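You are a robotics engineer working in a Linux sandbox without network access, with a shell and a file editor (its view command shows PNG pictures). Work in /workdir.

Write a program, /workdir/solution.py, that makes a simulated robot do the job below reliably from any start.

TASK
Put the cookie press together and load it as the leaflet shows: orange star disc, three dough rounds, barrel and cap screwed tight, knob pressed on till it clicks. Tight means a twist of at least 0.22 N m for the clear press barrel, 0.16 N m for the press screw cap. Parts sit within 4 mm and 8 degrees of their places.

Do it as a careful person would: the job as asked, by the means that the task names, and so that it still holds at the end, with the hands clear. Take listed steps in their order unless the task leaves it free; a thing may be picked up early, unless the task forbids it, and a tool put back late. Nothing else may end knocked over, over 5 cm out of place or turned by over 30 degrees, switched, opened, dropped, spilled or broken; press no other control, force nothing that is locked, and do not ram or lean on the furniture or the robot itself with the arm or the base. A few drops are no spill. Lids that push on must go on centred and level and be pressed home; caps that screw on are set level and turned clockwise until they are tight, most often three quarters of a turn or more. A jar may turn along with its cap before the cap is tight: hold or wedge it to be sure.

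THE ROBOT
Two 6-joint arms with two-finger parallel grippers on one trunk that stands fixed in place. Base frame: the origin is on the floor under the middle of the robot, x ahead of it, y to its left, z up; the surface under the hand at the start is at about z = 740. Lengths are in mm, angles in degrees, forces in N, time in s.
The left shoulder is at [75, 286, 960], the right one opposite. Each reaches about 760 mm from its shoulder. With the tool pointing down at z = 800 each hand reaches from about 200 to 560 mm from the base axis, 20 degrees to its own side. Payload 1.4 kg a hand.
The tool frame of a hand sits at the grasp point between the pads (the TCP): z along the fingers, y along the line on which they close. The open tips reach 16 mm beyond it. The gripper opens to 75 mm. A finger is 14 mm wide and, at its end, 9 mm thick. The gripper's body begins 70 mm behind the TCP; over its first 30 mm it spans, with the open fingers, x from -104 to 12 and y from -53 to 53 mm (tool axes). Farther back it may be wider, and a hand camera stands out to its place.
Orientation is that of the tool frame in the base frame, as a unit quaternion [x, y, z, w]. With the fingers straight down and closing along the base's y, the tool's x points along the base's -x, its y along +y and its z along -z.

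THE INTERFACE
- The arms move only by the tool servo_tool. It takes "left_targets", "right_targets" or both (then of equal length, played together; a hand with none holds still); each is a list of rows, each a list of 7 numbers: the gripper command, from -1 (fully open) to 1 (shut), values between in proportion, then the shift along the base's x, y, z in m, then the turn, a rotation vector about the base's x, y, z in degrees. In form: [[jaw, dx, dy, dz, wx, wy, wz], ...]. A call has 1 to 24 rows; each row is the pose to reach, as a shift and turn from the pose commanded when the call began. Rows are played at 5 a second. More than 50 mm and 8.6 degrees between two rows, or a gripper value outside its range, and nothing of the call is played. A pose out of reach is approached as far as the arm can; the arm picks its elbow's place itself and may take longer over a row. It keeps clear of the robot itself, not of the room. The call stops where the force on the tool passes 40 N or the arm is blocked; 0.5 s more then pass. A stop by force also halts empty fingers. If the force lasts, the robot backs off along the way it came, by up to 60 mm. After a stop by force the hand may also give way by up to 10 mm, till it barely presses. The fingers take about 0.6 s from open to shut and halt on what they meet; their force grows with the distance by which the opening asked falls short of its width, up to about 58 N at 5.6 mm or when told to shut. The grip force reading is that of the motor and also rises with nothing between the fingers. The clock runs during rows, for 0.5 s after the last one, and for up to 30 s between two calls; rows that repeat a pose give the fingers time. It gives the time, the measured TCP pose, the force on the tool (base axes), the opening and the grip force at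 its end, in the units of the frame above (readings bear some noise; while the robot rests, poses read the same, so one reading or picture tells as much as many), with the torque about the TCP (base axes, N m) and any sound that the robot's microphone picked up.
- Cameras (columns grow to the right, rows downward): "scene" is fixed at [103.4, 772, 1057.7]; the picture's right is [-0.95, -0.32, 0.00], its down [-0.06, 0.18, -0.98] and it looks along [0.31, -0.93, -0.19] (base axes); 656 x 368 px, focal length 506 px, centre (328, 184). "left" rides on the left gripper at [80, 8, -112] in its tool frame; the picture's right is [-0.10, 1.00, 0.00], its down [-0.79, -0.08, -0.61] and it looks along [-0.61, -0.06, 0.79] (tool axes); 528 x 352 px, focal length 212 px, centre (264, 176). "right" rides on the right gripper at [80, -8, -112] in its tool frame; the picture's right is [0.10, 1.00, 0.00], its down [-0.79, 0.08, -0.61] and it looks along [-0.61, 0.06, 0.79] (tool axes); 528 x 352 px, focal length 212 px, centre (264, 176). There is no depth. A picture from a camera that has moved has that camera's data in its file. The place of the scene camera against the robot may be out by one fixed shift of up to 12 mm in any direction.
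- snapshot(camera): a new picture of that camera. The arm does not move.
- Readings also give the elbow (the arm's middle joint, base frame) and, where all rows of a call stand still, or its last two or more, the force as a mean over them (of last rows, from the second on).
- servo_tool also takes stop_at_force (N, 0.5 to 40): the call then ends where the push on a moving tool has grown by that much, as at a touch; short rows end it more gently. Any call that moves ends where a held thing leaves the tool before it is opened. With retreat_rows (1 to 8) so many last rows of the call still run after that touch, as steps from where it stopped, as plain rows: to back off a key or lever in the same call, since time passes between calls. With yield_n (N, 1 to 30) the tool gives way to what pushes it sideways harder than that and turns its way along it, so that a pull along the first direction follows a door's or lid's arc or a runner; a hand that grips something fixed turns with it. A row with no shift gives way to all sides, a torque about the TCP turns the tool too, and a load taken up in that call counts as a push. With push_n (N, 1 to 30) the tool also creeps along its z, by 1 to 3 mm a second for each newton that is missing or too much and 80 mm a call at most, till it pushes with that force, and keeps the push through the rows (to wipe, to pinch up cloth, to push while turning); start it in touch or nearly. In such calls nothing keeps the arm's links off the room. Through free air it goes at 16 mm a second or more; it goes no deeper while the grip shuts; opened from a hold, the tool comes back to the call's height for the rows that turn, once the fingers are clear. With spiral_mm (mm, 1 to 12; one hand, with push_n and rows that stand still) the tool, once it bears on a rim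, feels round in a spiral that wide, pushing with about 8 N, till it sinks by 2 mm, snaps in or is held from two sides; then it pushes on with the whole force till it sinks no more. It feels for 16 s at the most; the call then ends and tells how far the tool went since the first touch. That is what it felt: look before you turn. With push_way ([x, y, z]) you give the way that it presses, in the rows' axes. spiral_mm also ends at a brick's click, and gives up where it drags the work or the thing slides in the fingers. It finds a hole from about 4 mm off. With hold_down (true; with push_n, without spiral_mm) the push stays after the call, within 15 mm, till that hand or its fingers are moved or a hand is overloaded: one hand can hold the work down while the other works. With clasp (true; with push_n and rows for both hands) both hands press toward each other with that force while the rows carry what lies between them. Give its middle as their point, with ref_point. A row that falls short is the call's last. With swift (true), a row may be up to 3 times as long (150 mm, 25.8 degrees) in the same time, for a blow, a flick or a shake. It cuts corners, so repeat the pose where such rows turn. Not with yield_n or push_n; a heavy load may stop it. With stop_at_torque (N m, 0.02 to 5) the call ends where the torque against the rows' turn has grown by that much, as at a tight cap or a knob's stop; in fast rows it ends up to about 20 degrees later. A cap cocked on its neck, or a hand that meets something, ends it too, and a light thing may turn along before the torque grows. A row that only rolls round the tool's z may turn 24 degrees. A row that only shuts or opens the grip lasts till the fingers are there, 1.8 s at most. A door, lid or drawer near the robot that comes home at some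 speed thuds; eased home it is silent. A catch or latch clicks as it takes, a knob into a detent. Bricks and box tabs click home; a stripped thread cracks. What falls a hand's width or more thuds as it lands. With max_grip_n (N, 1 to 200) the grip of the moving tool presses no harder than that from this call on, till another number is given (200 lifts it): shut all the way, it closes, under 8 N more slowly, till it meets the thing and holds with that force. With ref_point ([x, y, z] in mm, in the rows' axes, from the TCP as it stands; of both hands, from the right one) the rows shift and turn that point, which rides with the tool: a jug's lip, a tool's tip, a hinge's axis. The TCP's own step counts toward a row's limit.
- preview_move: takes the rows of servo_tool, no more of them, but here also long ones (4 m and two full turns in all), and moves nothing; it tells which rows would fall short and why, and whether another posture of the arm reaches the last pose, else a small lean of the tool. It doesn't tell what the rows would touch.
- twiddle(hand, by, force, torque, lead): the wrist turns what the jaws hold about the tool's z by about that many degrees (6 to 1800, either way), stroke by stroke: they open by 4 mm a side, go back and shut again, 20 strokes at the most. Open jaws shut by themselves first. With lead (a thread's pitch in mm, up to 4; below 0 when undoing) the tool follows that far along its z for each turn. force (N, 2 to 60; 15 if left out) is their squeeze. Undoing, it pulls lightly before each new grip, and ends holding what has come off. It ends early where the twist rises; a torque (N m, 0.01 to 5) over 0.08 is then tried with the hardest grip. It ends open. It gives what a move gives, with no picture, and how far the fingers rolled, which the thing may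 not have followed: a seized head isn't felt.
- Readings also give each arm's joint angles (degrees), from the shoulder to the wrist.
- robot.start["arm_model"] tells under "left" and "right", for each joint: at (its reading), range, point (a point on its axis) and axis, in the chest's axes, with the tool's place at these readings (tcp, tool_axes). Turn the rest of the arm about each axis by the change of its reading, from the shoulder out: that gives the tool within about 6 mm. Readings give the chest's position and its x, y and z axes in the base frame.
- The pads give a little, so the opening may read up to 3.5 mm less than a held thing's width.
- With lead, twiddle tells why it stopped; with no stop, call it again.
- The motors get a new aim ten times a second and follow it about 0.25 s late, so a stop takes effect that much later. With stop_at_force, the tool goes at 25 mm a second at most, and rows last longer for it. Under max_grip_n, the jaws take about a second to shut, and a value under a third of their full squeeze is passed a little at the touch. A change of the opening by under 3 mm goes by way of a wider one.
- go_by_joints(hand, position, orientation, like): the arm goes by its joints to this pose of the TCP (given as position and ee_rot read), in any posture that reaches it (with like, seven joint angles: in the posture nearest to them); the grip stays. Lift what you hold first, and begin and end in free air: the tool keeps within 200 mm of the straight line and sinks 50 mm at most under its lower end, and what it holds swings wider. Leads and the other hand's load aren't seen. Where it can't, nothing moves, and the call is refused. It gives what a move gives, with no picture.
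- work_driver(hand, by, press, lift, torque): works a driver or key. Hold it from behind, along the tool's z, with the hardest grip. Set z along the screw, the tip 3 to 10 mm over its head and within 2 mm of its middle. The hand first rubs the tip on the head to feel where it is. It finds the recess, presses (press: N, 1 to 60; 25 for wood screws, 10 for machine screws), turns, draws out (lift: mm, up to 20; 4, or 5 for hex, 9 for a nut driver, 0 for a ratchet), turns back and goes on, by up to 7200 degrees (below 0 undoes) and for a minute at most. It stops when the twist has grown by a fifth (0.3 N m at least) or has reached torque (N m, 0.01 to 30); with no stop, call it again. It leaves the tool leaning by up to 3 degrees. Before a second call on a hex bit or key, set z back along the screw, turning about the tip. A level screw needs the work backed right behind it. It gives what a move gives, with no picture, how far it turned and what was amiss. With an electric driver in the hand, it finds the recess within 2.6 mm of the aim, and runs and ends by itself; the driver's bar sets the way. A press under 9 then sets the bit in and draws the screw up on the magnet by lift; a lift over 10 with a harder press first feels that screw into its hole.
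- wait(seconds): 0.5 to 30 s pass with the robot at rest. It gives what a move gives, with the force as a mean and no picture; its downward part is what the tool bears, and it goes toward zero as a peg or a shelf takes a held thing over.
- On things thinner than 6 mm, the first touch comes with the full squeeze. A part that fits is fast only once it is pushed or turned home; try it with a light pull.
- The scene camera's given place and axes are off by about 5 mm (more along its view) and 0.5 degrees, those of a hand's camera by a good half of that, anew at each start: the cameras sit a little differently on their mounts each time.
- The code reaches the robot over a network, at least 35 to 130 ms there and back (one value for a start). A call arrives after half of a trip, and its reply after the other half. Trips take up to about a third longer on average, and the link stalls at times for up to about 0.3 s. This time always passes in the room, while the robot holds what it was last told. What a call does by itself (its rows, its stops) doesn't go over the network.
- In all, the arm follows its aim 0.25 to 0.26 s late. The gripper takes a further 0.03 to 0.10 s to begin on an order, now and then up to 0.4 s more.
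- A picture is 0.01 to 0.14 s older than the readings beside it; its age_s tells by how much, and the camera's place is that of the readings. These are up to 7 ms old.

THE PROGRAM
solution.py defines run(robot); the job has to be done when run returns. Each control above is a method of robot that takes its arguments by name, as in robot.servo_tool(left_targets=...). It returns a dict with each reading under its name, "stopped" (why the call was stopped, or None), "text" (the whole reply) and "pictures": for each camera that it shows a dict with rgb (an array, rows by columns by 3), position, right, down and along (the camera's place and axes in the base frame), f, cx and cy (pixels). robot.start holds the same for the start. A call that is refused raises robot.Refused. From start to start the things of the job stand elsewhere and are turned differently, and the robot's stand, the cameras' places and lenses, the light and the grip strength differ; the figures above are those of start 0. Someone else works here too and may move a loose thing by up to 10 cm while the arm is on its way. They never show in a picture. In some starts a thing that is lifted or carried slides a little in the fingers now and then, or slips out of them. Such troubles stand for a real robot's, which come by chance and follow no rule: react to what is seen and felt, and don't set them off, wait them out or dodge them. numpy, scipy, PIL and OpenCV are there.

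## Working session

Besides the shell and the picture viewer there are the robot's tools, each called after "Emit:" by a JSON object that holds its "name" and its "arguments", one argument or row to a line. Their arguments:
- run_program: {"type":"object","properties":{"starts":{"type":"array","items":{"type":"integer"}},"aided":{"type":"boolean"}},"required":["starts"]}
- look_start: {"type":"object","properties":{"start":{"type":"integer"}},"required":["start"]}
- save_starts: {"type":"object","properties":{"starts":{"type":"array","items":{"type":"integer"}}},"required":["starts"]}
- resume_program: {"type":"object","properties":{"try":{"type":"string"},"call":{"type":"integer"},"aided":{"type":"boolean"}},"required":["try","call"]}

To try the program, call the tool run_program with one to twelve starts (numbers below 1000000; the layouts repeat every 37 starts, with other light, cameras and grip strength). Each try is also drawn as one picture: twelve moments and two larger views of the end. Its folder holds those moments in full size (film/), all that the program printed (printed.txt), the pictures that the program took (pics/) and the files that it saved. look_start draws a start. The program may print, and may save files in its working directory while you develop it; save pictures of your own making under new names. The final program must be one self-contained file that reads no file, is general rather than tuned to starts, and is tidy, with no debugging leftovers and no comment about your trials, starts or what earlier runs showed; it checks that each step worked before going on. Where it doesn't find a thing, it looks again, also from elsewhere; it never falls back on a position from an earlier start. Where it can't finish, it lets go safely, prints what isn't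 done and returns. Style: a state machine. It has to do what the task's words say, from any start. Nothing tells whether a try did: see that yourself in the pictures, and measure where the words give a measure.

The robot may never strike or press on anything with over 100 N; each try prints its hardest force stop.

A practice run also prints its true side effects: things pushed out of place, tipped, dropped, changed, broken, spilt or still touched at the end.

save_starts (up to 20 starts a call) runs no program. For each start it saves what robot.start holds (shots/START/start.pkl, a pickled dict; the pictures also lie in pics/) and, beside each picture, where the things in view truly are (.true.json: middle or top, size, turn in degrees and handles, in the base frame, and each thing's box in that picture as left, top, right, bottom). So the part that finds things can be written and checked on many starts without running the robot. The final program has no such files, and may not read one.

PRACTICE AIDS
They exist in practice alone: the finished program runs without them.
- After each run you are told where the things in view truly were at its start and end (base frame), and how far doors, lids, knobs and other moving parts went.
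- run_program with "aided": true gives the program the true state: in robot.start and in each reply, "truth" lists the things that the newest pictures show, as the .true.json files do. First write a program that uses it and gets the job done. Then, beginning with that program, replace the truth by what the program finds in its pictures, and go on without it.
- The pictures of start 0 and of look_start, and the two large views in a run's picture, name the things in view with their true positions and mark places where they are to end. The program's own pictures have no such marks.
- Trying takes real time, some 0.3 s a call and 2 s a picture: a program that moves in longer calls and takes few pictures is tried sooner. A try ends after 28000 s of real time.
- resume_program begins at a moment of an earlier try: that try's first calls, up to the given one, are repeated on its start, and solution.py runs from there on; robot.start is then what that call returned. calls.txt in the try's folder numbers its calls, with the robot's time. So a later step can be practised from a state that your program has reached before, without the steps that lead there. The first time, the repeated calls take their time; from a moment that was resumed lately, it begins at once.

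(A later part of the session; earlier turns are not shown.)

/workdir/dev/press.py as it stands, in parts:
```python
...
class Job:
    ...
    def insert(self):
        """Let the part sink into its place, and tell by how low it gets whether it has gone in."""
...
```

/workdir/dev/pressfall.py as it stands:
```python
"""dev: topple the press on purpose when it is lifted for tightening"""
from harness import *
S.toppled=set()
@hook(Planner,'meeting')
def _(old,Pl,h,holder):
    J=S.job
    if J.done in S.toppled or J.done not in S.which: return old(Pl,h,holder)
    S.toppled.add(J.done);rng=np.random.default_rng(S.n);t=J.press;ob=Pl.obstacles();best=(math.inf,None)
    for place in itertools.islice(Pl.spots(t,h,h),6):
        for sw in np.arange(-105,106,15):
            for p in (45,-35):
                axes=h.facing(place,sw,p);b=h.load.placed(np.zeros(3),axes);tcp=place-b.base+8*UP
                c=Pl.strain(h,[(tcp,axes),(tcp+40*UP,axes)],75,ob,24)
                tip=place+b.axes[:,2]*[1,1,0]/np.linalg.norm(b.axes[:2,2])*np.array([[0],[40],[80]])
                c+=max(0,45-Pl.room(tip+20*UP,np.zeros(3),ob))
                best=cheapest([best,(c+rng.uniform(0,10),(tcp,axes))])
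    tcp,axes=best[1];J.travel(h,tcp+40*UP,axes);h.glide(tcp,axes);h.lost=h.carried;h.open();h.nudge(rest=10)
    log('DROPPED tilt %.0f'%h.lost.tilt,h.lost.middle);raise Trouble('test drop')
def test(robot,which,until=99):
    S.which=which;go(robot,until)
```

Emit:
{"name": "run_program", "arguments": {
  "starts": [23,11,17,30],
  "aided": true
}}

```text
start 23: the program ran to its end; ended at 489 s after 220 calls; force stops 0; side effects: none; picture: runs/067_start23/film.png
truly, at the start (base frame, mm): press foot ring middle [285.0, -76.0, 752.0], turned -103.0 degrees; orange star disc middle [344.0, 69.0, 760.0], turned -89.0 degrees; cocoa dough round middle [243.0, -272.0, 752.0], turned -140.0 degrees; vanilla dough round middle [455.0, -104.0, 752.0], turned -171.0 degrees; cocoa dough round middle [508.0, 117.0, 752.0], turned 69.0 degrees; press plunger middle [582.0, -72.0, 785.0], turned -16.0 degrees; clear press barrel middle [362.0, 242.0, 787.0], turned -123.0 degrees; press screw cap middle [528.0, -254.0, 748.0], turned 24.0 degrees; red press knob middle [355.0, 0.0, 754.0], turned 93.0 degrees; yellow flower disc middle [264.0, 68.0, 760.0], turned -89.0 degrees; wooden disc rest middle [344.0, 69.0, 749.0], turned -89.0 degrees; small white board middle [363.0, -186.0, 743.0], turned -90.0 degrees; blue clover disc middle [424.0, 70.0, 760.0], turned -89.0 degrees; brown carton middle [288.0, 314.0, 754.0], turned -86.0 degrees; yellow carton middle [398.0, 314.0, 754.0], turned -95.0 degrees; green carton middle [508.0, 314.0, 754.0], turned -87.0 degrees
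truly, at the end (base frame, mm): press foot ring middle [289.0, -62.0, 752.0], turned -13.0 degrees; orange star disc middle [290.0, -61.0, 750.0], turned 48.0 degrees; cocoa dough round middle [243.0, -272.0, 752.0], turned -140.0 degrees; vanilla dough round middle [455.0, -104.0, 752.0], turned -171.0 degrees; cocoa dough round middle [508.0, 117.0, 752.0], turned 69.0 degrees; press plunger middle [582.0, -72.0, 785.0], turned -16.0 degrees; clear press barrel middle [289.0, -62.0, 800.0], turned 92.0 degrees; press screw cap middle [528.0, -254.0, 748.0], turned 24.0 degrees; red press knob middle [355.0, 0.0, 754.0], turned 93.0 degrees; yellow flower disc middle [264.0, 68.0, 760.0], turned -89.0 degrees; wooden disc rest middle [344.0, 69.0, 749.0], turned -89.0 degrees; small white board middle [363.0, -186.0, 743.0], turned -90.0 degrees; blue clover disc middle [424.0, 70.0, 760.0], turned -89.0 degrees; brown carton middle [288.0, 314.0, 754.0], turned -86.0 degrees; pink cookie mailer right front ear middle [271.0, 497.0, 741.0], turned to -0.0 degrees (shut 90.0, open 0.0); pink cookie mailer right inner wall middle [350.0, 423.0, 741.0], turned to -0.0 degrees (shut 90.0, open 0.0)
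truly, parts that move: pink cookie mailer right inner wall turns from 90 (shut) to 0 (open) degrees: -0 at the start, -0 to -0 on the way, -0 at the end; pink cookie mailer right wall top turns from 90 (shut) to 0 (open) degrees: -0 at the start, -0 to -0 on the way, -0 at the end; pink cookie mailer right outer wall turns from 90 (shut) to 0 (open) degrees: -0 at the start, -0 to -0 on the way, -0 at the end; pink cookie mailer right back ear turns from 90 (shut) to 0 (open) degrees: 0 at the start, 0 to 0 on the way, 0 at the end; pink cookie mailer right front ear turns from 90 (shut) to 0 (open) degrees: -0 at the start, -0 to -0 on the way, -0 at the end; pink cookie mailer front wall turns from 90 (shut) to 0 (open) degrees: 0 at the start, 0 to 0 on the way, 0 at the end
tighten: test drop
done 2 t 488.9 cpu 184 rss 243

start 11: the program ran to its end; ended at 512 s after 237 calls; force stops 0; side effects: none; picture: runs/067_start11/film.png
truly, at the start (base frame, mm): press foot ring middle [357.0, -200.0, 752.0], turned 7.0 degrees; orange star disc middle [415.0, 55.0, 760.0], turned -90.0 degrees; cocoa dough round middle [271.0, -58.0, 755.0], turned -35.0 degrees; vanilla dough round middle [260.0, -175.0, 752.0], turned 175.0 degrees; cocoa dough round middle [607.0, 10.0, 752.0], turned 177.0 degrees; press plunger middle [257.0, 109.0, 785.0], turned -109.0 degrees; clear press barrel middle [470.0, 169.0, 787.0], turned -37.0 degrees; press screw cap middle [523.0, -177.0, 748.0], turned -172.0 degrees; red press knob middle [580.0, 89.0, 754.0], turned 138.0 degrees; yellow flower disc middle [335.0, 55.0, 760.0], turned -90.0 degrees; wooden disc rest middle [415.0, 55.0, 749.0], turned -90.0 degrees; brown carton middle [288.0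, 314.0, 754.0], turned -86.0 degrees; blue clover disc middle [495.0, 56.0, 760.0], turned -90.0 degrees; small white board middle [398.0, -51.0, 743.0], turned -78.0 degrees; yellow carton middle [398.0, 314.0, 754.0], turned -95.0 degrees; green carton middle [508.0, 314.0, 754.0], turned -87.0 degrees
truly, at the end (base frame, mm): press foot ring middle [388.0, -157.0, 752.0], turned 170.0 degrees; orange star disc middle [387.0, -156.0, 750.0], turned 86.0 degrees; cocoa dough round middle [271.0, -58.0, 755.0], turned -35.0 degrees; vanilla dough round middle [260.0, -175.0, 752.0], turned 175.0 degrees; cocoa dough round middle [607.0, 10.0, 752.0], turned 177.0 degrees; press plunger middle [257.0, 109.0, 785.0], turned -109.0 degrees; clear press barrel middle [388.0, -157.0, 800.0], turned -110.0 degrees; press screw cap middle [523.0, -177.0, 748.0], turned -172.0 degrees; red press knob middle [580.0, 89.0, 754.0], turned 138.0 degrees; small white board middle [398.0, -51.0, 743.0], turned -78.0 degrees; yellow flower disc middle [335.0, 55.0, 760.0], turned -90.0 degrees; wooden disc rest middle [415.0, 55.0, 749.0], turned -90.0 degrees; brown carton middle [288.0, 314.0, 754.0], turned -86.0 degrees; blue clover disc middle [495.0, 56.0, 760.0], turned -90.0 degrees; pink cookie mailer right inner wall middle [350.0, 423.0, 741.0], turned to -0.0 degrees (shut 90.0, open 0.0); pink cookie mailer right outer wall middle [350.0, 486.0, 741.0], turned to -0.0 degrees (shut 90.0, open 0.0)
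truly, parts that move: pink cookie mailer right inner wall turns from 90 (shut) to 0 (open) degrees: -0 at the start, -0 to -0 on the way, -0 at the end; pink cookie mailer right wall top turns from 90 (shut) to 0 (open) degrees: -0 at the start, -0 to -0 on the way, -0 at the end; pink cookie mailer right outer wall turns from 90 (shut) to 0 (open) degrees: -0 at the start, -0 to -0 on the way, -0 at the end; pink cookie mailer right back ear turns from 90 (shut) to 0 (open) degrees: 0 at the start, 0 to 0 on the way, 0 at the end; pink cookie mailer right front ear turns from 90 (shut) to 0 (open) degrees: -0 at the start, -0 to -0 on the way, -0 at the end
tighten: test drop
done 2 t 511.6 cpu 172 rss 248

start 17: the program ran to its end; ended at 440 s after 234 calls; force stops 0; side effects: none; picture: runs/067_start17/film.png
truly, at the start (base frame, mm): press foot ring middle [269.0, -75.0, 752.0], turned 62.0 degrees; orange star disc middle [393.0, 61.0, 760.0], turned -84.0 degrees; cocoa dough round middle [235.0, -244.0, 755.0], turned -175.0 degrees; vanilla dough round middle [350.0, -271.0, 752.0], turned 97.0 degrees; cocoa dough round middle [383.0, -87.0, 752.0], turned 77.0 degrees; press plunger middle [526.0, -221.0, 785.0], turned -135.0 degrees; clear press barrel middle [564.0, 188.0, 787.0], turned 113.0 degrees; press screw cap middle [558.0, -50.0, 748.0], turned 180.0 degrees; red press knob middle [455.0, 161.0, 754.0], turned 41.0 degrees; yellow flower disc middle [313.0, 52.0, 760.0], turned -84.0 degrees; small white board middle [334.0, -193.0, 743.0], turned -90.0 degrees; wooden disc rest middle [393.0, 61.0, 749.0], turned -84.0 degrees; blue clover disc middle [472.0, 69.0, 760.0], turned -84.0 degrees; brown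 carton middle [288.0, 314.0, 754.0], turned -86.0 degrees; yellow carton middle [398.0, 314.0, 754.0], turned -95.0 degrees; green carton middle [508.0, 314.0, 754.0], turned -87.0 degrees
truly, at the end (base frame, mm): press foot ring middle [263.0, -77.0, 752.0], turned 129.0 degrees; orange star disc middle [264.0, -76.0, 750.0], turned 39.0 degrees; cocoa dough round middle [235.0, -244.0, 755.0], turned -175.0 degrees; vanilla dough round middle [350.0, -271.0, 752.0], turned 97.0 degrees; cocoa dough round middle [383.0, -87.0, 752.0], turned 77.0 degrees; press plunger middle [526.0, -221.0, 785.0], turned -135.0 degrees; clear press barrel middle [263.0, -77.0, 800.0], turned 53.0 degrees; press screw cap middle [558.0, -50.0, 748.0], turned 180.0 degrees; red press knob middle [456.0, 161.0, 754.0], turned 41.0 degrees; yellow flower disc middle [313.0, 52.0, 760.0], turned -84.0 degrees; small white board middle [334.0, -193.0, 743.0], turned -90.0 degrees; wooden disc rest middle [393.0, 61.0, 749.0], turned -84.0 degrees; clear square lid middle [333.0, -472.0, 760.0], turned -90.0 degrees; blue clover disc middle [472.0, 69.0, 760.0], turned -84.0 degrees; red divider strip middle [466.0, -577.0, 760.0], turned -90.0 degrees; clear gift box middle [333.0, -672.0, 758.0], turned -90.0 degrees
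truly, parts that move: pink cookie mailer right inner wall turns from 90 (shut) to 0 (open) degrees: -0 at the start, -0 to -0 on the way, -0 at the end; pink cookie mailer right wall top turns from 90 (shut) to 0 (open) degrees: -0 at the start, -0 to -0 on the way, -0 at the end; pink cookie mailer right outer wall turns from 90 (shut) to 0 (open) degrees: -0 at the start, -0 to -0 on the way, -0 at the end; pink cookie mailer right back ear turns from 90 (shut) to 0 (open) degrees: 0 at the start, 0 to 0 on the way, 0 at the end; pink cookie mailer right front ear turns from 90 (shut) to 0 (open) degrees: -0 at the start, -0 to -0 on the way, -0 at the end
feel_disc: the disc doesn't lie flat
tighten: the left hand lost its load
done 2 t 440.1 cpu 109 rss 221

start 30: the program ran to its end; ended at 363 s after 186 calls; force stops 0; side effects: none; picture: runs/067_start30/film.png
truly, at the start (base frame, mm): press foot ring middle [295.0, 42.0, 752.0], turned -68.0 degrees; orange star disc middle [350.0, 138.0, 760.0], turned -88.0 degrees; cocoa dough round middle [495.0, 39.0, 752.0], turned -31.0 degrees; vanilla dough round middle [397.0, 10.0, 752.0], turned -77.0 degrees; cocoa dough round middle [281.0, -49.0, 758.0], turned -90.0 degrees; press plunger middle [353.0, -175.0, 785.0], turned -94.0 degrees; clear press barrel middle [462.0, 219.0, 787.0], turned -111.0 degrees; press screw cap middle [560.0, -140.0, 748.0], turned -63.0 degrees; red press knob middle [562.0, 60.0, 754.0], turned -99.0 degrees; small white board middle [363.0, -86.0, 743.0], turned -90.0 degrees; yellow flower disc middle [270.0, 135.0, 760.0], turned -88.0 degrees; wooden disc rest middle [350.0, 138.0, 749.0], turned -88.0 degrees; blue clover disc middle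 [430.0, 141.0, 760.0], turned -88.0 degrees; brown carton middle [288.0, 414.0, 754.0], turned -86.0 degrees; yellow carton middle [398.0, 414.0, 754.0], turned -95.0 degrees; clear square lid middle [333.0, -372.0, 760.0], turned -90.0 degrees
truly, at the end (base frame, mm): press foot ring middle [348.0, 199.0, 752.0], turned -35.0 degrees; orange star disc middle [349.0, 197.0, 750.0], turned -6.0 degrees; cocoa dough round middle [495.0, 39.0, 752.0], turned -31.0 degrees; vanilla dough round middle [397.0, 10.0, 752.0], turned -77.0 degrees; cocoa dough round middle [281.0, -49.0, 758.0], turned -90.0 degrees; press plunger middle [353.0, -175.0, 785.0], turned -94.0 degrees; clear press barrel middle [348.0, 199.0, 800.0], turned 56.0 degrees; press screw cap middle [560.0, -140.0, 748.0], turned -63.0 degrees; red press knob middle [562.0, 60.0, 754.0], turned -99.0 degrees; wooden disc rest middle [350.0, 137.0, 749.0], turned -88.0 degrees; yellow flower disc middle [270.0, 135.0, 760.0], turned -88.0 degrees; blue clover disc middle [430.0, 140.0, 760.0], turned -88.0 degrees; yellow carton middle [398.0, 414.0, 754.0], turned -95.0 degrees; brown carton middle [288.0, 414.0, 754.0], turned -86.0 degrees; clear square lid middle [333.0, -372.0, 760.0], turned -90.0 degrees; green carton middle [508.0, 414.0, 754.0], turned -87.0 degrees
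truly, parts that move: pink cookie mailer right inner wall turns from 90 (shut) to 0 (open) degrees: -0 at the start, -0 to -0 on the way, -0 at the end; pink cookie mailer right wall top turns from 90 (shut) to 0 (open) degrees: -0 at the start, -0 to -0 on the way, -0 at the end; pink cookie mailer right outer wall turns from 90 (shut) to 0 (open) degrees: -0 at the start, -0 to -0 on the way, -0 at the end; pink cookie mailer right front ear turns from 90 (shut) to 0 (open) degrees: -0 at the start, -0 to -0 on the way, -0 at the end
tighten: test drop
done 2 t 363.2 cpu 101 rss 214
```

```bash
cd /workdir; cat > solution.py <<'E'
import sys; sys.path.insert(0,'/workdir/dev')
from pressfall import test, Job
Job.TRIES=4
def run(robot): test(robot,(6,))
E
```

```text
(no output)
```

Emit:
{"name": "run_program", "arguments": {
  "starts": [43,60,48,67],
  "aided": true
}}

```text
start 43: the program ran to its end; ended at 1082 s after 571 calls; force stops 0; side effects: none; picture: runs/068_start43/film.png
truly, at the start (base frame, mm): press foot ring middle [416.0, -41.0, 752.0], turned 37.0 degrees; orange star disc middle [368.0, 114.0, 760.0], turned -90.0 degrees; cocoa dough round middle [293.0, -53.0, 752.0], turned 28.0 degrees; vanilla dough round middle [432.0, -221.0, 752.0], turned 165.0 degrees; cocoa dough round middle [339.0, 219.0, 752.0], turned 18.0 degrees; press plunger middle [499.0, 13.0, 785.0], turned -91.0 degrees; clear press barrel middle [534.0, -218.0, 787.0], turned -16.0 degrees; press screw cap middle [548.0, -107.0, 748.0], turned 85.0 degrees; red press knob middle [594.0, 198.0, 754.0], turned -65.0 degrees; yellow flower disc middle [288.0, 114.0, 760.0], turned -90.0 degrees; clear square lid middle [333.0, -422.0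, 760.0], turned -90.0 degrees; wooden disc rest middle [368.0, 114.0, 749.0], turned -90.0 degrees; blue clover disc middle [448.0, 114.0, 760.0], turned -90.0 degrees; clear gift box middle [333.0, -622.0, 758.0], turned -90.0 degrees; red divider strip middle [466.0, -527.0, 760.0], turned -90.0 degrees; brown carton middle [288.0, 364.0, 754.0], turned -86.0 degrees
truly, at the end (base frame, mm): press foot ring middle [311.0, 2.0, 752.0], turned -107.0 degrees; cocoa dough round middle [312.0, 4.0, 765.0], turned -73.0 degrees; vanilla dough round middle [312.0, 3.0, 789.0], turned 85.0 degrees; cocoa dough round middle [313.0, 3.0, 813.0], turned -118.0 degrees; press plunger middle [311.0, 2.0, 870.0], turned 156.0 degrees; clear press barrel middle [311.0, 2.0, 800.0], turned 174.0 degrees; press screw cap middle [311.0, 2.0, 845.0], turned -175.0 degrees; red press knob middle [311.0, 2.0, 919.0], turned -104.0 degrees; brown carton middle [288.0, 364.0, 754.0], turned -86.0 degrees; clear square lid middle [333.0, -422.0, 760.0], turned -90.0 degrees; pink cookie mailer right inner wall middle [350.0, 473.0, 741.0], turned to -0.0 degrees (shut 90.0, open 0.0); yellow carton middle [398.0, 364.0, 754.0], turned -95.0 degrees; pink cookie mailer right wall top middle [350.0, 504.0, 741.0], turned to -0.0 degrees (shut 90.0, open 0.0); pink cookie mailer right outer wall middle [350.0, 536.0, 741.0], turned to -0.0 degrees (shut 90.0, open 0.0); clear gift box middle [333.0, -622.0, 758.0], turned -90.0 degrees; pink cookie mailer right back ear middle [429.0, 547.0, 741.0], turned to 0.0 degrees (shut 90.0, open 0.0)
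truly, parts that move: pink cookie mailer right inner wall turns from 90 (shut) to 0 (open) degrees: -0 at the start, -0 to -0 on the way, -0 at the end; pink cookie mailer right wall top turns from 90 (shut) to 0 (open) degrees: -0 at the start, -0 to -0 on the way, -0 at the end; pink cookie mailer right outer wall turns from 90 (shut) to 0 (open) degrees: -0 at the start, -0 to -0 on the way, -0 at the end; pink cookie mailer right front ear turns from 90 (shut) to 0 (open) degrees: -0 at the start, -0 to -0 on the way, -0 at the end; pink cookie mailer right back ear turns from 90 (shut) to 0 (open) degrees: 0 at the start, 0 to 0 on the way, 0 at the end
feel_disc: the disc doesn't lie flat
tighten: test drop
set_upright: a move was refused (row 1 steps farther than a row can; nothing moved)
done 8 t 1082.1 cpu 348 rss 280

start 60: the program ran to its end; ended at 848 s after 448 calls; force stops 0; side effects: none; picture: runs/068_start60/film.png
truly, at the start (base frame, mm): press foot ring middle [285.0, -76.0, 752.0], turned -103.0 degrees; orange star disc middle [344.0, 69.0, 760.0], turned -89.0 degrees; cocoa dough round middle [243.0, -272.0, 752.0], turned -140.0 degrees; vanilla dough round middle [455.0, -104.0, 752.0], turned -171.0 degrees; cocoa dough round middle [508.0, 117.0, 752.0], turned 69.0 degrees; press plunger middle [582.0, -72.0, 785.0], turned -16.0 degrees; clear press barrel middle [362.0, 242.0, 787.0], turned -123.0 degrees; press screw cap middle [528.0, -254.0, 748.0], turned 24.0 degrees; red press knob middle [355.0, 0.0, 754.0], turned 93.0 degrees; yellow flower disc middle [264.0, 68.0, 760.0], turned -89.0 degrees; small white board middle [363.0, -186.0, 743.0], turned -90.0 degrees; wooden disc rest middle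 [344.0, 69.0, 749.0], turned -89.0 degrees; blue clover disc middle [424.0, 70.0, 760.0], turned -89.0 degrees; brown carton middle [288.0, 314.0, 754.0], turned -86.0 degrees; yellow carton middle [398.0, 314.0, 754.0], turned -95.0 degrees; clear square lid middle [333.0, -472.0, 760.0], turned -90.0 degrees
truly, at the end (base frame, mm): press foot ring middle [401.0, -83.0, 752.0], turned -33.0 degrees; cocoa dough round middle [402.0, -82.0, 765.0], turned -41.0 degrees; vanilla dough round middle [402.0, -82.0, 789.0], turned -109.0 degrees; cocoa dough round middle [401.0, -82.0, 813.0], turned 71.0 degrees; press plunger middle [401.0, -84.0, 870.0], turned 82.0 degrees; clear press barrel middle [401.0, -83.0, 800.0], turned 70.0 degrees; press screw cap middle [401.0, -83.0, 845.0], turned -2.0 degrees; red press knob middle [401.0, -84.0, 919.0], turned 50.0 degrees; brown carton middle [288.0, 314.0, 754.0], turned -86.0 degrees; clear square lid middle [333.0, -472.0, 760.0], turned -90.0 degrees; yellow carton middle [398.0, 314.0, 754.0], turned -95.0 degrees; small white board middle [363.0, -186.0, 743.0], turned -90.0 degrees; green carton middle [508.0, 314.0, 754.0], turned -87.0 degrees; red divider strip middle [466.0, -577.0, 760.0], turned -90.0 degrees; clear gift box middle [333.0, -672.0, 758.0], turned -90.0 degrees; yellow flower disc middle [264.0, 68.0, 760.0], turned -89.0 degrees
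truly, parts that move: pink cookie mailer right inner wall turns from 90 (shut) to 0 (open) degrees: -0 at the start, -0 to -0 on the way, -0 at the end; pink cookie mailer right wall top turns from 90 (shut) to 0 (open) degrees: -0 at the start, -0 to -0 on the way, -0 at the end; pink cookie mailer right outer wall turns from 90 (shut) to 0 (open) degrees: -0 at the start, -0 to -0 on the way, -0 at the end; pink cookie mailer right back ear turns from 90 (shut) to 0 (open) degrees: 0 at the start, 0 to 0 on the way, 0 at the end; pink cookie mailer right front ear turns from 90 (shut) to 0 (open) degrees: -0 at the start, -0 to -0 on the way, -0 at the end; pink cookie mailer front wall turns from 90 (shut) to 0 (open) degrees: 0 at the start, 0 to 0 on the way, 0 at the end
tighten: test drop
set_upright: a move was refused (row 1 steps farther than a row can; nothing moved)
done 8 t 848.1 cpu 228 rss 250

start 48: the program ran to its end; ended at 877 s after 526 calls; force stops 0; side effects: none; picture: runs/068_start48/film.png
truly, at the start (base frame, mm): press foot ring middle [357.0, -200.0, 752.0], turned 7.0 degrees; orange star disc middle [415.0, 55.0, 760.0], turned -90.0 degrees; cocoa dough round middle [271.0, -58.0, 755.0], turned -35.0 degrees; vanilla dough round middle [260.0, -175.0, 752.0], turned 175.0 degrees; cocoa dough round middle [607.0, 10.0, 752.0], turned 177.0 degrees; press plunger middle [257.0, 109.0, 785.0], turned -109.0 degrees; clear press barrel middle [470.0, 169.0, 787.0], turned -37.0 degrees; press screw cap middle [523.0, -177.0, 748.0], turned -172.0 degrees; red press knob middle [580.0, 89.0, 754.0], turned 138.0 degrees; small white board middle [398.0, -51.0, 743.0], turned -78.0 degrees; pink cookie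 mailer right front ear middle [271.0, 497.0, 741.0], turned to -0.0 degrees (shut 90.0, open 0.0); pink cookie mailer right wall top middle [350.0, 454.0, 741.0], turned to -0.0 degrees (shut 90.0, open 0.0); pink cookie mailer right inner wall middle [350.0, 423.0, 741.0], turned to -0.0 degrees (shut 90.0, open 0.0); pink cookie mailer right outer wall middle [350.0, 486.0, 741.0], turned to -0.0 degrees (shut 90.0, open 0.0); brown carton middle [288.0, 314.0, 754.0], turned -86.0 degrees; yellow flower disc middle [335.0, 55.0, 760.0], turned -90.0 degrees
truly, at the end (base frame, mm): press foot ring middle [344.0, -182.0, 752.0], turned -112.0 degrees; orange star disc middle [344.0, -183.0, 750.0], turned 127.0 degrees; cocoa dough round middle [343.0, -182.0, 765.0], turned 178.0 degrees; vanilla dough round middle [345.0, -182.0, 789.0], turned 20.0 degrees; cocoa dough round middle [345.0, -183.0, 813.0], turned 41.0 degrees; press plunger middle [343.0, -182.0, 870.0], turned 63.0 degrees; clear press barrel middle [344.0, -182.0, 800.0], turned -25.0 degrees; press screw cap middle [344.0, -182.0, 845.0], turned -105.0 degrees; red press knob middle [343.0, -182.0, 919.0], turned 142.0 degrees; brown carton middle [288.0, 314.0, 754.0], turned -86.0 degrees; clear square lid middle [333.0, -472.0, 760.0], turned -90.0 degrees; pink cookie mailer right front ear middle [271.0, 497.0, 741.0], turned to -0.0 degrees (shut 90.0, open 0.0); pink cookie mailer right inner wall middle [350.0, 423.0, 741.0], turned to -0.0 degrees (shut 90.0, open 0.0); pink cookie mailer right wall top middle [350.0, 454.0, 741.0], turned to -0.0 degrees (shut 90.0, open 0.0); pink cookie mailer right outer wall middle [350.0, 486.0, 741.0], turned to -0.0 degrees (shut 90.0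, open 0.0); yellow carton middle [398.0, 314.0, 754.0], turned -95.0 degrees
truly, parts that move: pink cookie mailer right front ear turns from 90 (shut) to 0 (open) degrees: -0 at the start, -0 to -0 on the way, -0 at the end; pink cookie mailer right wall top turns from 90 (shut) to 0 (open) degrees: -0 at the start, -0 to -0 on the way, -0 at the end; pink cookie mailer right inner wall turns from 90 (shut) to 0 (open) degrees: -0 at the start, -0 to -0 on the way, -0 at the end; pink cookie mailer right outer wall turns from 90 (shut) to 0 (open) degrees: -0 at the start, -0 to -0 on the way, -0 at the end; pink cookie mailer front wall turns from 90 (shut) to 0 (open) degrees: 0 at the start, 0 to 0 on the way, 0 at the end; pink cookie mailer right back ear turns from 90 (shut) to 0 (open) degrees: 0 at the start, 0 to 0 on the way, 0 at the end
fetch: the fingers missed the orange disc
feel_disc: the disc doesn't lie flat
tighten: a move was refused (row 1 steps farther than a row can; nothing moved)
done 8 t 877.0 cpu 85 rss 185

start 67: the program ran to its end; ended at 1117 s after 499 calls; force stops 0; side effects: none; picture: runs/068_start67/film.png
truly, at the start (base frame, mm): press foot ring middle [295.0, 42.0, 752.0], turned -68.0 degrees; orange star disc middle [350.0, 138.0, 760.0], turned -88.0 degrees; cocoa dough round middle [495.0, 39.0, 752.0], turned -31.0 degrees; vanilla dough round middle [397.0, 10.0, 752.0], turned -77.0 degrees; cocoa dough round middle [281.0, -49.0, 758.0], turned -90.0 degrees; press plunger middle [353.0, -175.0, 785.0], turned -94.0 degrees; clear press barrel middle [462.0, 219.0, 787.0], turned -111.0 degrees; press screw cap middle [560.0, -140.0, 748.0], turned -63.0 degrees; red press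 knob middle [562.0, 60.0, 754.0], turned -99.0 degrees; yellow flower disc middle [270.0, 135.0, 760.0], turned -88.0 degrees; wooden disc rest middle [350.0, 138.0, 749.0], turned -88.0 degrees; blue clover disc middle [430.0, 141.0, 760.0], turned -88.0 degrees; small white board middle [363.0, -86.0, 743.0], turned -90.0 degrees; yellow carton middle [398.0, 414.0, 754.0], turned -95.0 degrees; brown carton middle [288.0, 414.0, 754.0], turned -86.0 degrees; green carton middle [508.0, 414.0, 754.0], turned -87.0 degrees
truly, at the end (base frame, mm): press foot ring middle [337.0, 75.0, 768.0], turned -46.0 degrees; cocoa dough round middle [322.0, 60.0, 767.0], turned 134.0 degrees; vanilla dough round middle [304.0, 42.0, 767.0], turned -46.0 degrees; cocoa dough round middle [286.0, 25.0, 767.0], turned -46.0 degrees; press plunger middle [244.0, -15.0, 767.0], turned -47.0 degrees; clear press barrel middle [302.0, 41.0, 769.0], turned 134.0 degrees; press screw cap middle [270.0, 10.0, 769.0], turned -45.0 degrees; red press knob middle [562.0, 60.0, 754.0], turned -99.0 degrees; brown carton middle [288.0, 414.0, 754.0], turned -86.0 degrees; clear square lid middle [333.0, -372.0, 760.0], turned -90.0 degrees; yellow carton middle [398.0, 414.0, 754.0], turned -95.0 degrees; pink cookie mailer right inner wall middle [350.0, 523.0, 741.0], turned to -0.0 degrees (shut 90.0, open 0.0); clear gift box middle [333.0, -572.0, 758.0], turned -90.0 degrees; pink cookie mailer right wall top middle [350.0, 554.0, 741.0], turned to -0.0 degrees (shut 90.0, open 0.0); pink cookie mailer right outer wall middle [350.0, 586.0, 741.0], turned to -0.0 degrees (shut 90.0, open 0.0); red divider strip middle [466.0, -477.0, 760.0], turned -90.0 degrees
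truly, parts that move: pink cookie mailer right inner wall turns from 90 (shut) to 0 (open) degrees: -0 at the start, -0 to -0 on the way, -0 at the end; pink cookie mailer right wall top turns from 90 (shut) to 0 (open) degrees: -0 at the start, -0 to -0 on the way, -0 at the end; pink cookie mailer right outer wall turns from 90 (shut) to 0 (open) degrees: -0 at the start, -0 to -0 on the way, -0 at the end; pink cookie mailer right front ear turns from 90 (shut) to 0 (open) degrees: -0 at the start, -0 to -0 on the way, -0 at the end; pink cookie mailer right lid wing turns from 90 (shut) to 0 (open) degrees: 0 at the start, 0 to 0 on the way, 0 at the end
tighten: test drop
recover: the press is nowhere to be seen
recover: the press is nowhere to be seen
recover: the press is nowhere to be seen
not done: cap, knob
done 6 t 1117.3 cpu 3556 rss 421
```

```bash
cd /workdir; for s in 43 60 48 67; do echo == $s; n=$(grep -m1 -n "DROPPED\|was refused" runs/068_start$s/log.txt | cut -d: -f1); sed -n "$((n-3)),$((n+22))p" runs/068_start$s/log.txt | grep -v settle | cut -c1-190; done
```

```text
== 43
423 t719    . l {} foot [376.8  -0.9 767.5] yaw24 F [ 0.6  1.  -2.2] Tz -0.03 w 57.0  
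424 t720    . l {} tcp [306.6 -33.4 855.7] yaw24 F [ 0.4 -0.7 -1. ] Tz -0.05 w 75.1  
425 t723    . l {} tcp [306.7 -33.4 855.8] yaw24 F [ 0.2 -0.6 -0.7] Tz -0.01 w 75.1  
425 t723 DROPPED tilt 45 [320.8 -25.9 829.9]
425 t723 TROUBLE test drop
425 t723 RECOVER cap
435 t744   EXAMINE press q0.22 [277.2  11.4 769. ] T90 h-157 true [342, 41, 769] y113 T90 z731 cpu 147 rss 252
441 t784   EXAMINE press q0.20 [277.   12.1 769. ] T90 h-157 true [342, 41, 769] y113 T90 z731 cpu 220 rss 280
443 t817   measure press True q0.24 [359.   45.3 769. ] moved [ 1.5 -1.   0. ] true [342, 41, 769] y113 T90 z731 
443 t817 SET_UPRIGHT cap
446 t828   measure press True q0.29 [357.8  44.9 769. ] moved [-1.2 -0.4  0. ] true [342, 41, 769] y113 T90 z731 
449 t834    . l {'max_grip_n': 200} tcp [256.7   5.  775.4] yaw22 F [0.4 1.  0. ] Tz -0.01 w 55.2  
456 t847    . l {'push_n': 5.0} foot [383.7 -58.  772. ] yaw-73 F [ 0.4 -0.3 -2.6] Tz -0.07 w 55.2  
457 t848    . l {'push_n': 5.0} foot [384.1 -57.9 769.4] yaw-73 F [-0.3 -0.2  0.8] Tz -0.01 w 55.2  
458 t849    . l {'push_n': 5.0} foot [384.1 -58.  769.3] yaw-73 F [-0.4  0.7  2.1] Tz -0.01 w 55.2  
458 t849   SUNK press to 29.3 want 0
467 t860   EXAMINE press q0.22 [356.9  23.9 769. ] T90 h107 true [374, -49, 768] y17 T90 z732 cpu 288 rss 280
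467 t860 SET_UPRIGHT cap
469 t895   measure press True q0.30 [381.9 -57.7 769. ] moved [-0.6  2.   0. ] true [374, -49, 768] y17 T90 z732 
473 t903    . l {'max_grip_n': 200} tcp [348.7  52.4 774. ] yaw-73 F [-1.2  1.5 -0.2] Tz 0.03 w 55.7  
477 t911 TROUBLE a move was refused (row 1 steps farther than a row can; nothing moved)
477 t911 RECOVER cap
479 t913   LOAD [-64.6  -0.4 100.5] d [ 1.6 -0.2  2.8] pitch -35.3 d4.8 w 55.4 true [317, 11, 784] y-118 T4 z769
481 t916    . l {'push_n': 5.0} foot [317.5   2.7 742.1] yaw-139 F [-0.3  1.4 -0.6] Tz 0.05 w 55.4  
== 60
342 t608    . r {} foot [413.5 -94.9 769.4] yaw-9 F [-0.7  0.1 -2.4] Tz -0.01 w 56.6  
343 t609    . r {} tcp [335.3 -79.  857.6] yaw-9 F [-0.3 -0.4 -1.6] Tz 0.03 w 74.8  
344 t612    . r {} tcp [335.4 -78.9 857.8] yaw-9 F [-0.3  0.  -1.2] Tz 0.04 w 74.8  
344 t612 DROPPED tilt 45 [352.2 -85.2 831.2]
344 t612 TROUBLE test drop
344 t612 RECOVER cap
351 t622   EXAMINE press q0.22 [335.4 -70.9 769. ] T90 h170 true [408, -86, 768] y80 T90 z732 cpu 130 rss 242
353 t655   measure press True q0.25 [422.1 -87.2 769. ] moved [ 0.5 -1.1  0. ] true [408, -86, 768] y80 T90 z732 
353 t655 SET_UPRIGHT cap
356 t663   measure press True q0.25 [422.4 -86.  769. ] moved [0.3 1.3 0. ] true [408, -86, 768] y80 T90 z732 
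360 t672    . r {'max_grip_n': 200} tcp [311.7 -65.8 776.8] yaw169 F [-0.7 -0.1  1.3] Tz 0.0 w 55.2  
364 t680 TROUBLE a move was refused (row 1 steps farther than a row can; nothing moved)
364 t680 RECOVER cap
368 t688    . r {'push_n': 5.0} foot [399.7 -83.9 740.9] yaw32 F [-0.6 -0.1 -1.4] Tz 0.0 w 55.2  
369 t689    . r {'push_n': 5.0} foot [403.9 -80.7 740.1] yaw32 F [-0.3  0.2 -1.3] Tz -0.01 w 55.2  
369 t689   SUNK press to 0.1 want 0
378 t705   EXAMINE press q0.32 [402.3 -80.7 827.5] T0 h0 true [400, -84, 752] y-39 T0 z740 cpu 221 rss 250
380 t738   measure press True q0.37 [403.  -82.9 740. ] moved [ 0.6 -0.5  0. ] true [400, -84, 752] y-39 T0 z740 
380 t738 SET_UPRIGHT cap
380 t738 TIGHTEN cap
381 t742    . r {} tcp [403.1 -83.5 910.7] yaw142 F [-2.1 -1.3 -0.7] Tz -0.01 w 74.9  
382 t742   measure press True q0.37 [402.5 -81.6 740. ] moved [-0.2  0.2  0. ] true [400, -84, 752] y-39 T0 z740 
383 t744    . r {} tcp [403.9 -82.9 889.8] yaw142 F [ 3.4  2.5 -1.1] Tz -0.04 w 74.9  
384 t746    . r {} tcp [401.8 -80.4 861.7] yaw142 F [-1.6 -1.  -0.2] Tz -0.02 w 74.9  
== 48
443 t744    . r {} foot [ 359.9 -217.7  742.5] yaw126 F [ 0.6  1.  -4.3] Tz 0.0 w 55.1  
444 t745    . r {} foot [ 367.  -213.6  790.7] yaw126 F [-2.3 -0.9 -3.2] Tz 0.0 w 55.1  
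445 t751    . r {} foot [ 360.1 -199.6  844.8] yaw-17 F [-3.1  0.1 -3.7] Tz 0.02 w 55.1  
445 t751 TROUBLE a move was refused (row 1 steps farther than a row can; nothing moved)
445 t751 RECOVER cap
449 t758    . r {'push_n': 5.0} foot [ 347.8 -183.4  744.4] yaw22 F [ 0.5  0.3 -2.2] Tz -0.03 w 55.1  
450 t759    . r {'push_n': 5.0} foot [ 348.  -183.3  739.5] yaw22 F [0.8 0.1 1.2] Tz 0.0 w 55.1  
451 t760    . r {'push_n': 5.0} foot [ 348.  -183.   739.4] yaw22 F [1.6 1.3 3.1] Tz -0.03 w 55.1  
451 t760   SUNK press to -0.6 want 0
455 t764   measure press True q0.39 [ 347.1 -182.9  740. ] moved [0.2 0.2 0. ] true [341, -182, 752] y-120 T0 z740 
457 t766   measure press True q0.37 [ 346.9 -181.8  740. ] moved [0. 1. 0.] true [341, -182, 752] y-120 T0 z740 
457 t766 SET_UPRIGHT cap
457 t766 TIGHTEN cap
458 t771    . r {} tcp [ 346.3 -181.3  911.3] yaw132 F [3.6 2.7 0.8] Tz -0.03 w 75.4  
459 t771   measure press True q0.36 [ 347.8 -183.6  740. ] moved [ 0.7 -0.7  0. ] true [341, -182, 752] y-120 T0 z740 
460 t772    . r {} tcp [ 348.8 -183.1  889.8] yaw132 F [3.  1.9 1. ] Tz -0.02 w 75.4  
461 t774    . r {} tcp [ 347.9 -182.9  860.7] yaw133 F [-0.1  0.2  0.7] Tz 0.0 w 75.4  
462 t776    . r {'max_grip_n': 200} tcp [ 347.7 -183.3  860.3] yaw133 F [ 0.1 -0.1 -0.2] Tz 0.0 w 56.5  
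464 t778    . r {} foot [ 338.6 -188.4  743.5] yaw132 F [-0.4  0.7 -4. ] Tz -0.02 w 56.5  
465 t779    . r {} foot [ 348.6 -182.2  789.8] yaw132 F [-0.8  0.3 -2.8] Tz 0.0 w 56.5  
466 t782    . r {} foot [ 321.4 -198.6  861.6] yaw131 F [ 3.1  2.5 -1.8] Tz 0.0 w 56.5  
468 t788    . l {} tcp [332.2 -88.2 910.1] yaw-55 F [ 1.  -0.1  1.4] Tz -0.05 w 74.5  
469 t790    . l {} tcp [ 280.4 -119.   883.1] yaw-62 F [0.2 0.  1.5] Tz 0.03 w 74.5  
470 t791    . l {} tcp [ 296.7 -152.4  876.7] yaw-63 F [-0.2  1.4  1.5] Tz -0.01 w 74.5  
471 t794    . l {} tcp [ 320.9 -196.2  875.8] yaw-62 F [-0.9  1.   0.7] Tz 0.0 w 74.5  
== 67
349 t621    . l {} foot [386.1  71.6 768.8] yaw46 F [ 0.7 -0.6 -2.6] Tz 0.02 w 55.3  
350 t622    . l {} tcp [330.2  14.  857.6] yaw46 F [ 0.1 -0.7 -0.3] Tz 0.04 w 75.1  
351 t625    . l {} tcp [330.3  14.  857.7] yaw46 F [-0.3  0.3 -1. ] Tz 0.0 w 75.1  
351 t625 DROPPED tilt 45 [342.9  27.1 830.6]
351 t625 TROUBLE test drop
351 t625 RECOVER cap
359 t640   EXAMINE press q0.20 [280.8  22.7 769. ] T90 h-137 true [337, 75, 768] y-46 T89 z732 cpu 141 rss 244
365 t679   EXAMINE press q0.19 [280.6  22.4 769. ] T90 h-137 true [337, 75, 768] y-46 T89 z732 cpu 239 rss 272
394 t751   EXAMINE press q0.20 [280.6  21.9 769. ] T90 h-137 true [337, 75, 768] y-46 T89 z732 cpu 1083 rss 409
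394 t751 TROUBLE the press is nowhere to be seen
394 t751 RECOVER cap
401 t791   EXAMINE press q0.17 [279.6  23.2 769. ] T90 h-137 true [337, 75, 768] y-46 T89 z732 cpu 1147 rss 409
428 t861   EXAMINE press q0.19 [280.1  22.7 769. ] T90 h-137 true [337, 75, 768] y-46 T89 z732 cpu 1999 rss 409
428 t861 TROUBLE the press is nowhere to be seen
428 t861 RECOVER cap
435 t903   EXAMINE press q0.19 [280.3  22.4 769. ] T90 h-137 true [337, 75, 768] y-46 T89 z732 cpu 2039 rss 409
462 t972   EXAMINE press q0.19 [280.4  22.4 769. ] T90 h-137 true [337, 75, 768] y-46 T89 z732 cpu 2678 rss 409
462 t972 TROUBLE the press is nowhere to be seen
462 t972 GIVE_UP cap
462 t972 RECOVER cap
469 t1012   EXAMINE press q0.17 [279.6  22.5 769. ] T90 h-137 true [337, 75, 768] y-46 T89 z732 cpu 2716 rss 409
498 t1085   EXAMINE press q0.19 [279.6  22.9 769. ] T90 h-137 true [337, 75, 768] y-46 T89 z732 cpu 3556 rss 421
498 t1085 TROUBLE the press is nowhere to be seen
499 t1117 END 6
```

```bash
cd /workdir; cat src/d_world.py; cat dev/tpress.py
```

```text
# ---------------------------------------------------------------- what stands where

class Thing:
    """A part, the level on which it should stand, and how far that is in doubt.

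    It counts as fallen from a fall till it has been seen to stand upright.
    """

    def __init__(self, kind, body):
        self.kind, self.body = kind, body
        self.level, self.doubt, self.fallen = kind.level, kind.doubt, False


def level_shifts(span):
    return shifts((AHEAD, span), (LEFT, span))


def cheapest(entries):
    return min(entries, key=lambda entry: entry[0])


def best_of(entries):
    return max(entries, key=lambda entry: entry[0])


class World:
    """The things on the table, fitted together with the arms' errors to all pictures."""

    SURE = 0.25

    def __init__(self, arms):
        self.arms, self.things, self.views = arms, [], []

    def others(self, thing):
        return [other.body for other in self.things if other is not thing]

    @staticmethod
    def match(view, kind, body, span, others=()):
        """The body fitted to a picture, and how surely it is a part of that kind."""
        twists = level_shifts(span)
        if body.lying:
            twists = np.vstack([twists, leans((UP, 12))])
        body, strength = view.fit(body, twists, others)
        return body, strength and strength * view.likeness(kind, body)

    def sight(self, view):
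        """Note where in a picture the things show that are still at their places."""
        view.sightings = []
        for thing in self.things:
            body, quality = self.match(view, thing.kind, thing.body, 4, self.others(thing))
            if quality > self.SURE and not thing.fallen:
                view.sightings.append((thing, view.project(body.middle), body.shape.height / 2))

    def learn(self, view):
        """Mend the arms' errors and the things' places by one more picture."""
        self.sight(view)
        self.views.append(view)
        self.adjust()

    def unpin(self, thing):
        """Part a thing that moves from the pictures of its old place."""
        former = copy.copy(thing)
        for view in self.views:
            view.sightings = [(former if seen is thing else seen, *rest) for seen, *rest in view.sightings]

    def measure(self, view, thing):
        """Put a thing's place right by a picture from close by; False if it isn't about there."""
        body, quality = self.match(view, thing.kind, thing.body, 7, self.others(thing))
        if quality < self.SURE - 0.1 * body.askew:
            return False
        if apart(body.foot, thing.body.foot) > 4:
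            self.unpin(thing)
        thing.body = body
        return True

    def trace(self, thing, views, reach=1000):
        """Find again a thing that was moved; False if these pictures don't show it."""
        kind, grid = thing.kind, Grid(thing.body.foot, reach)
        quality, bodies = best_of(self.search(kind, level, views, grid, 3, thing) for level in kind.levels)
        feet = [body.foot for body in bodies.values()]
        return bool(feet) and self.resettle(thing, quality, Body(kind.shape, np.median(feet, axis=0)))

    def resettle(self, thing, quality, body):
        """Take a thing to be this body, if that is sure enough."""
        if quality < self.SURE - 0.05 * body.askew:
            return False
        self.unpin(thing)
        thing.body, thing.level = body, body.base[2]
        return True

    def examine(self, thing, views, reach):
        """Find a fallen thing, in whatever posture, within this reach; False if the pictures don't show it.

        A toppled part's edges are fainter, and it most likely still points the way it did.
        """
        def merit(entry):
            quality, body = entry
            return quality * (1 + 0.1 * (body.toppled + body.axes[:2, 2] @ thing.body.axes[:2, 2]))

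        kind, grid, others = thing.kind, Grid(thing.body.middle, reach), self.others(thing)
        fields = {view: cv2.GaussianBlur(view.stray_edges(others), (0, 0), 1.5) for view in views}
        rough = [self.weigh(kind, body, fields, CELL)
                 for place in itertools.product(grid.x[9::20], grid.y[9::20], kind.levels)
                 for body in kind.shape.postures(place)]
        fields.update((view, view.stray_edges(others)) for view in views)
        likely = [variant for _, body in sorted(rough, key=merit)[-16:] for variant in body.variants()]
        quality, body = max((self.weigh(kind, body, fields, 0.7) for body in likely), key=merit)
        return self.resettle(thing, quality, body)

    @staticmethod
    def weigh(kind, body, fields, step):
        """Shift a body by up to ten steps till it matches the nearest views best; gives how well, and the body."""
        views = [view for view in fields if view.shows(body.middle[None])[0]]
        views = sorted(views, key=lambda view: np.linalg.norm(view.eye - body.middle))[:4]
        offsets = step * np.mgrid[-9:11, -9:11, 0:1].reshape(3, -1).T
        slack = np.ones((2 * round(2 / step) + 1,) * 2)
        total, weights = np.zeros(len(offsets)), 0.3
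        for view in views:
            strength, share = view.sweep(fields[view], body, offsets)
            weight = share * min(1, 300 / np.linalg.norm(view.eye - body.middle))
            total += np.sqrt(cv2.dilate(strength.reshape(20, 20), slack).ravel()) * weight
            weights += weight
        total /= weights
        body = Body(body.shape, body.foot + offsets[total > 0.99 * total.max() - 1e-6].mean(0), body.axes)
        return total.max() ** 2 * max((view.likeness(kind, body) for view in views), default=0), body

    def search(self, kind, level, views, grid, slack, itself=None):
        """The likeliest place of a part: how sure it is, and its body in each view that shows it."""
        maps = [view.evidence(kind, level, grid) for view in views]
        total = sum(cv2.dilate(score, disk(slack)) * weight for score, weight in maps)
        total /= sum(weight for _, weight in maps) + 0.3
        for other in self.others(itself):
            total[grid.distance_from(other.foot) < other.shape.radius + kind.shape.radius - 6] = 0
        best = 0.0, {}
        for _ in range(4):
            cell, place = grid.peak(total)
            if total[cell] <= 0.05 + best[0] / 2:
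                break
            away = grid.distance_from(place)
            bodies, merit, count = {}, 0.0, 0.3
            for view, (score, weight) in zip(views, maps):
                if weight[cell] > 0:
                    foot = grid.peak((score + 1) * (away <= slack + CELL))[1] + (level - TABLE) * UP
                    body, quality = self.match(view, kind, Body(kind.shape, foot), 4, self.others(itself))
                    merit, count = merit + quality * weight[cell], count + (quality > 0) * weight[cell]
                    if quality > self.SURE:
                        bodies[view] = body
            best = best_of([best, (merit / count, bodies)])
            total[away < 25 + slack] = 0
        return best

    def find(self, kind, slack):
        """Search all pictures for a part and enter it among the things, if it shows."""
        quality, bodies = self.search(kind, kind.level, self.views, Grid(), slack)
        if quality > 0.8 * self.SURE and bodies:
            thing = Thing(kind, Body(kind.shape, np.median([body.foot for body in bodies.values()], axis=0)))
            self.things.append(thing)
            for view, body in bodies.items():
                view.sightings.append((thing, view.project(body.middle), body.shape.height / 2))

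    def adjust(self, tolerances=(2.0, 2.0)):
        """Least squares for the arms' errors and the things' places; misfits past the tolerance count less."""
        views = [view for view in self.views if view.sightings]
        things = list(dict.fromkeys(s[0] for view in views for s in view.sightings))
        size = len(Kinematics.USUAL)
        first = {owner: size * k for k, owner in enumerate(self.arms)}
        first.update({thing: size * len(self.arms) + 3 * k for k, thing in enumerate(things)})
        for tolerance in tolerances:
            weights = np.concatenate([arm.SPREAD for arm in self.arms]
                                     + [[100, 100, thing.doubt] for thing in things]) ** -2.0
            wanted = np.concatenate([arm.USUAL - arm.errors for arm in self.arms]
                                    + [(thing.level - thing.body.foot[2]) * UP for thing in things])
            normal, pull = np.diag(weights), weights * wanted
            for view in views:
                slopes, misses, spread = self.linearise(view, first, len(pull), tolerance)
                weighted = np.linalg.solve(spread, slopes)
                normal += slopes.T @ weighted
                pull += misses @ weighted
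            step = np.linalg.solve(normal, pull)
            for arm in self.arms:
                arm.errors = arm.errors + step[first[arm]:][:size]
            for thing in things:
                thing.body = thing.body.moved(np.append(step[first[thing]:][:3], np.zeros(3)))
            for view in self.views:
                view.locate()

    @staticmethod
    def linearise(view, first, size, tolerance):
        """A picture's misfits, their slopes against the unknowns, and their covariance."""
        slopes = np.zeros((2 * len(view.sightings), size))
        by_pose, misses, noise = [], [], []
        for k, (thing, pixel, height) in enumerate(view.sightings):
            point = thing.body.foot + height * UP
            x, y, z = (point - view.eye) @ view.axes
            by_point = view.focal / z * np.array([[1, 0, -x / z], [0, 1, -y / z]]) @ view.axes.T
            slopes[2 * k:2 * k + 2, first[thing]:first[thing] + 3] = by_point
            by_pose.append(np.hstack([-by_point, np.radians(np.cross(by_point, point - view.eye))]))
            miss = pixel - view.project(point)
            blur = math.hypot(0.3, (0.2 + 0.2 * thing.doubt) * view.focal / z)
            misses += list(miss)
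            noise += [blur**2 * (1 + miss @ miss / tolerance**2) ** 2] * 2
        by_pose, start = np.vstack(by_pose), first[view.hand.arm]
        slopes[:, start:start + view.slopes.shape[1]] = by_pose @ view.slopes
        wobble = by_pose * np.repeat([0.4, 0.1], 3)
        return slopes, np.array(misses), np.diag(noise) + wobble @ wobble.T

    def missing(self):
        return list((Counter(VIVID + PLAIN) - Counter(thing.kind for thing in self.things)).elements())

    def take_stock(self):
        """Fit the arms' errors to the vivid parts, then find the others by the mended poses."""
        self.things = []
        for view in self.views:
            view.sightings = []
        for kind in VIVID:
            self.find(kind, 30)
        self.adjust((100, 30, 10, 5, 3))
        for kind in self.missing():
            self.find(kind, 5)
            self.adjust((5,))
        for view in self.views:
            self.sight(view)
        self.adjust()


import sys,time; sys.path.insert(0,'/workdir/dev')
from show import *
np.set_printoptions(precision=1,suppress=True)
K=RING.topped(DISC,8).topped(BARREL,14)
World.resettle=lambda W,t,q,b:print(f'  q{q:.2f}',b.middle,'T%.0f h%.0f'%(b.tilt,bearing(b.axes[:,2])),end='')
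for run in ('065_start23','065_start1','065_start6','065_start5'):
    R,C=load(run);L=[r for r in R if r['tag']=='look'];F=[r for r in L if 'found' in r and r['kind'].name=='press']
    for f in F[:1]+F[2:3]:
        i=[r['n'] for r in L].index(f['n']);views=[r['view'] for r in L[i-2:i+1]];W=World([]);W.things=[Thing(k,b) for k,b in f['things']]
        t0=time.time();print(run,f['n'],end='');W.examine(Thing(K,Body(K.shape,f['prior'].foot,f['prior'].axes)),views,100)
        print(' true',[(t['centre'],t['tilt']) for t in f['truth'] if 'barrel' in t['name']],'%.0fs'%(time.time()-t0))
```

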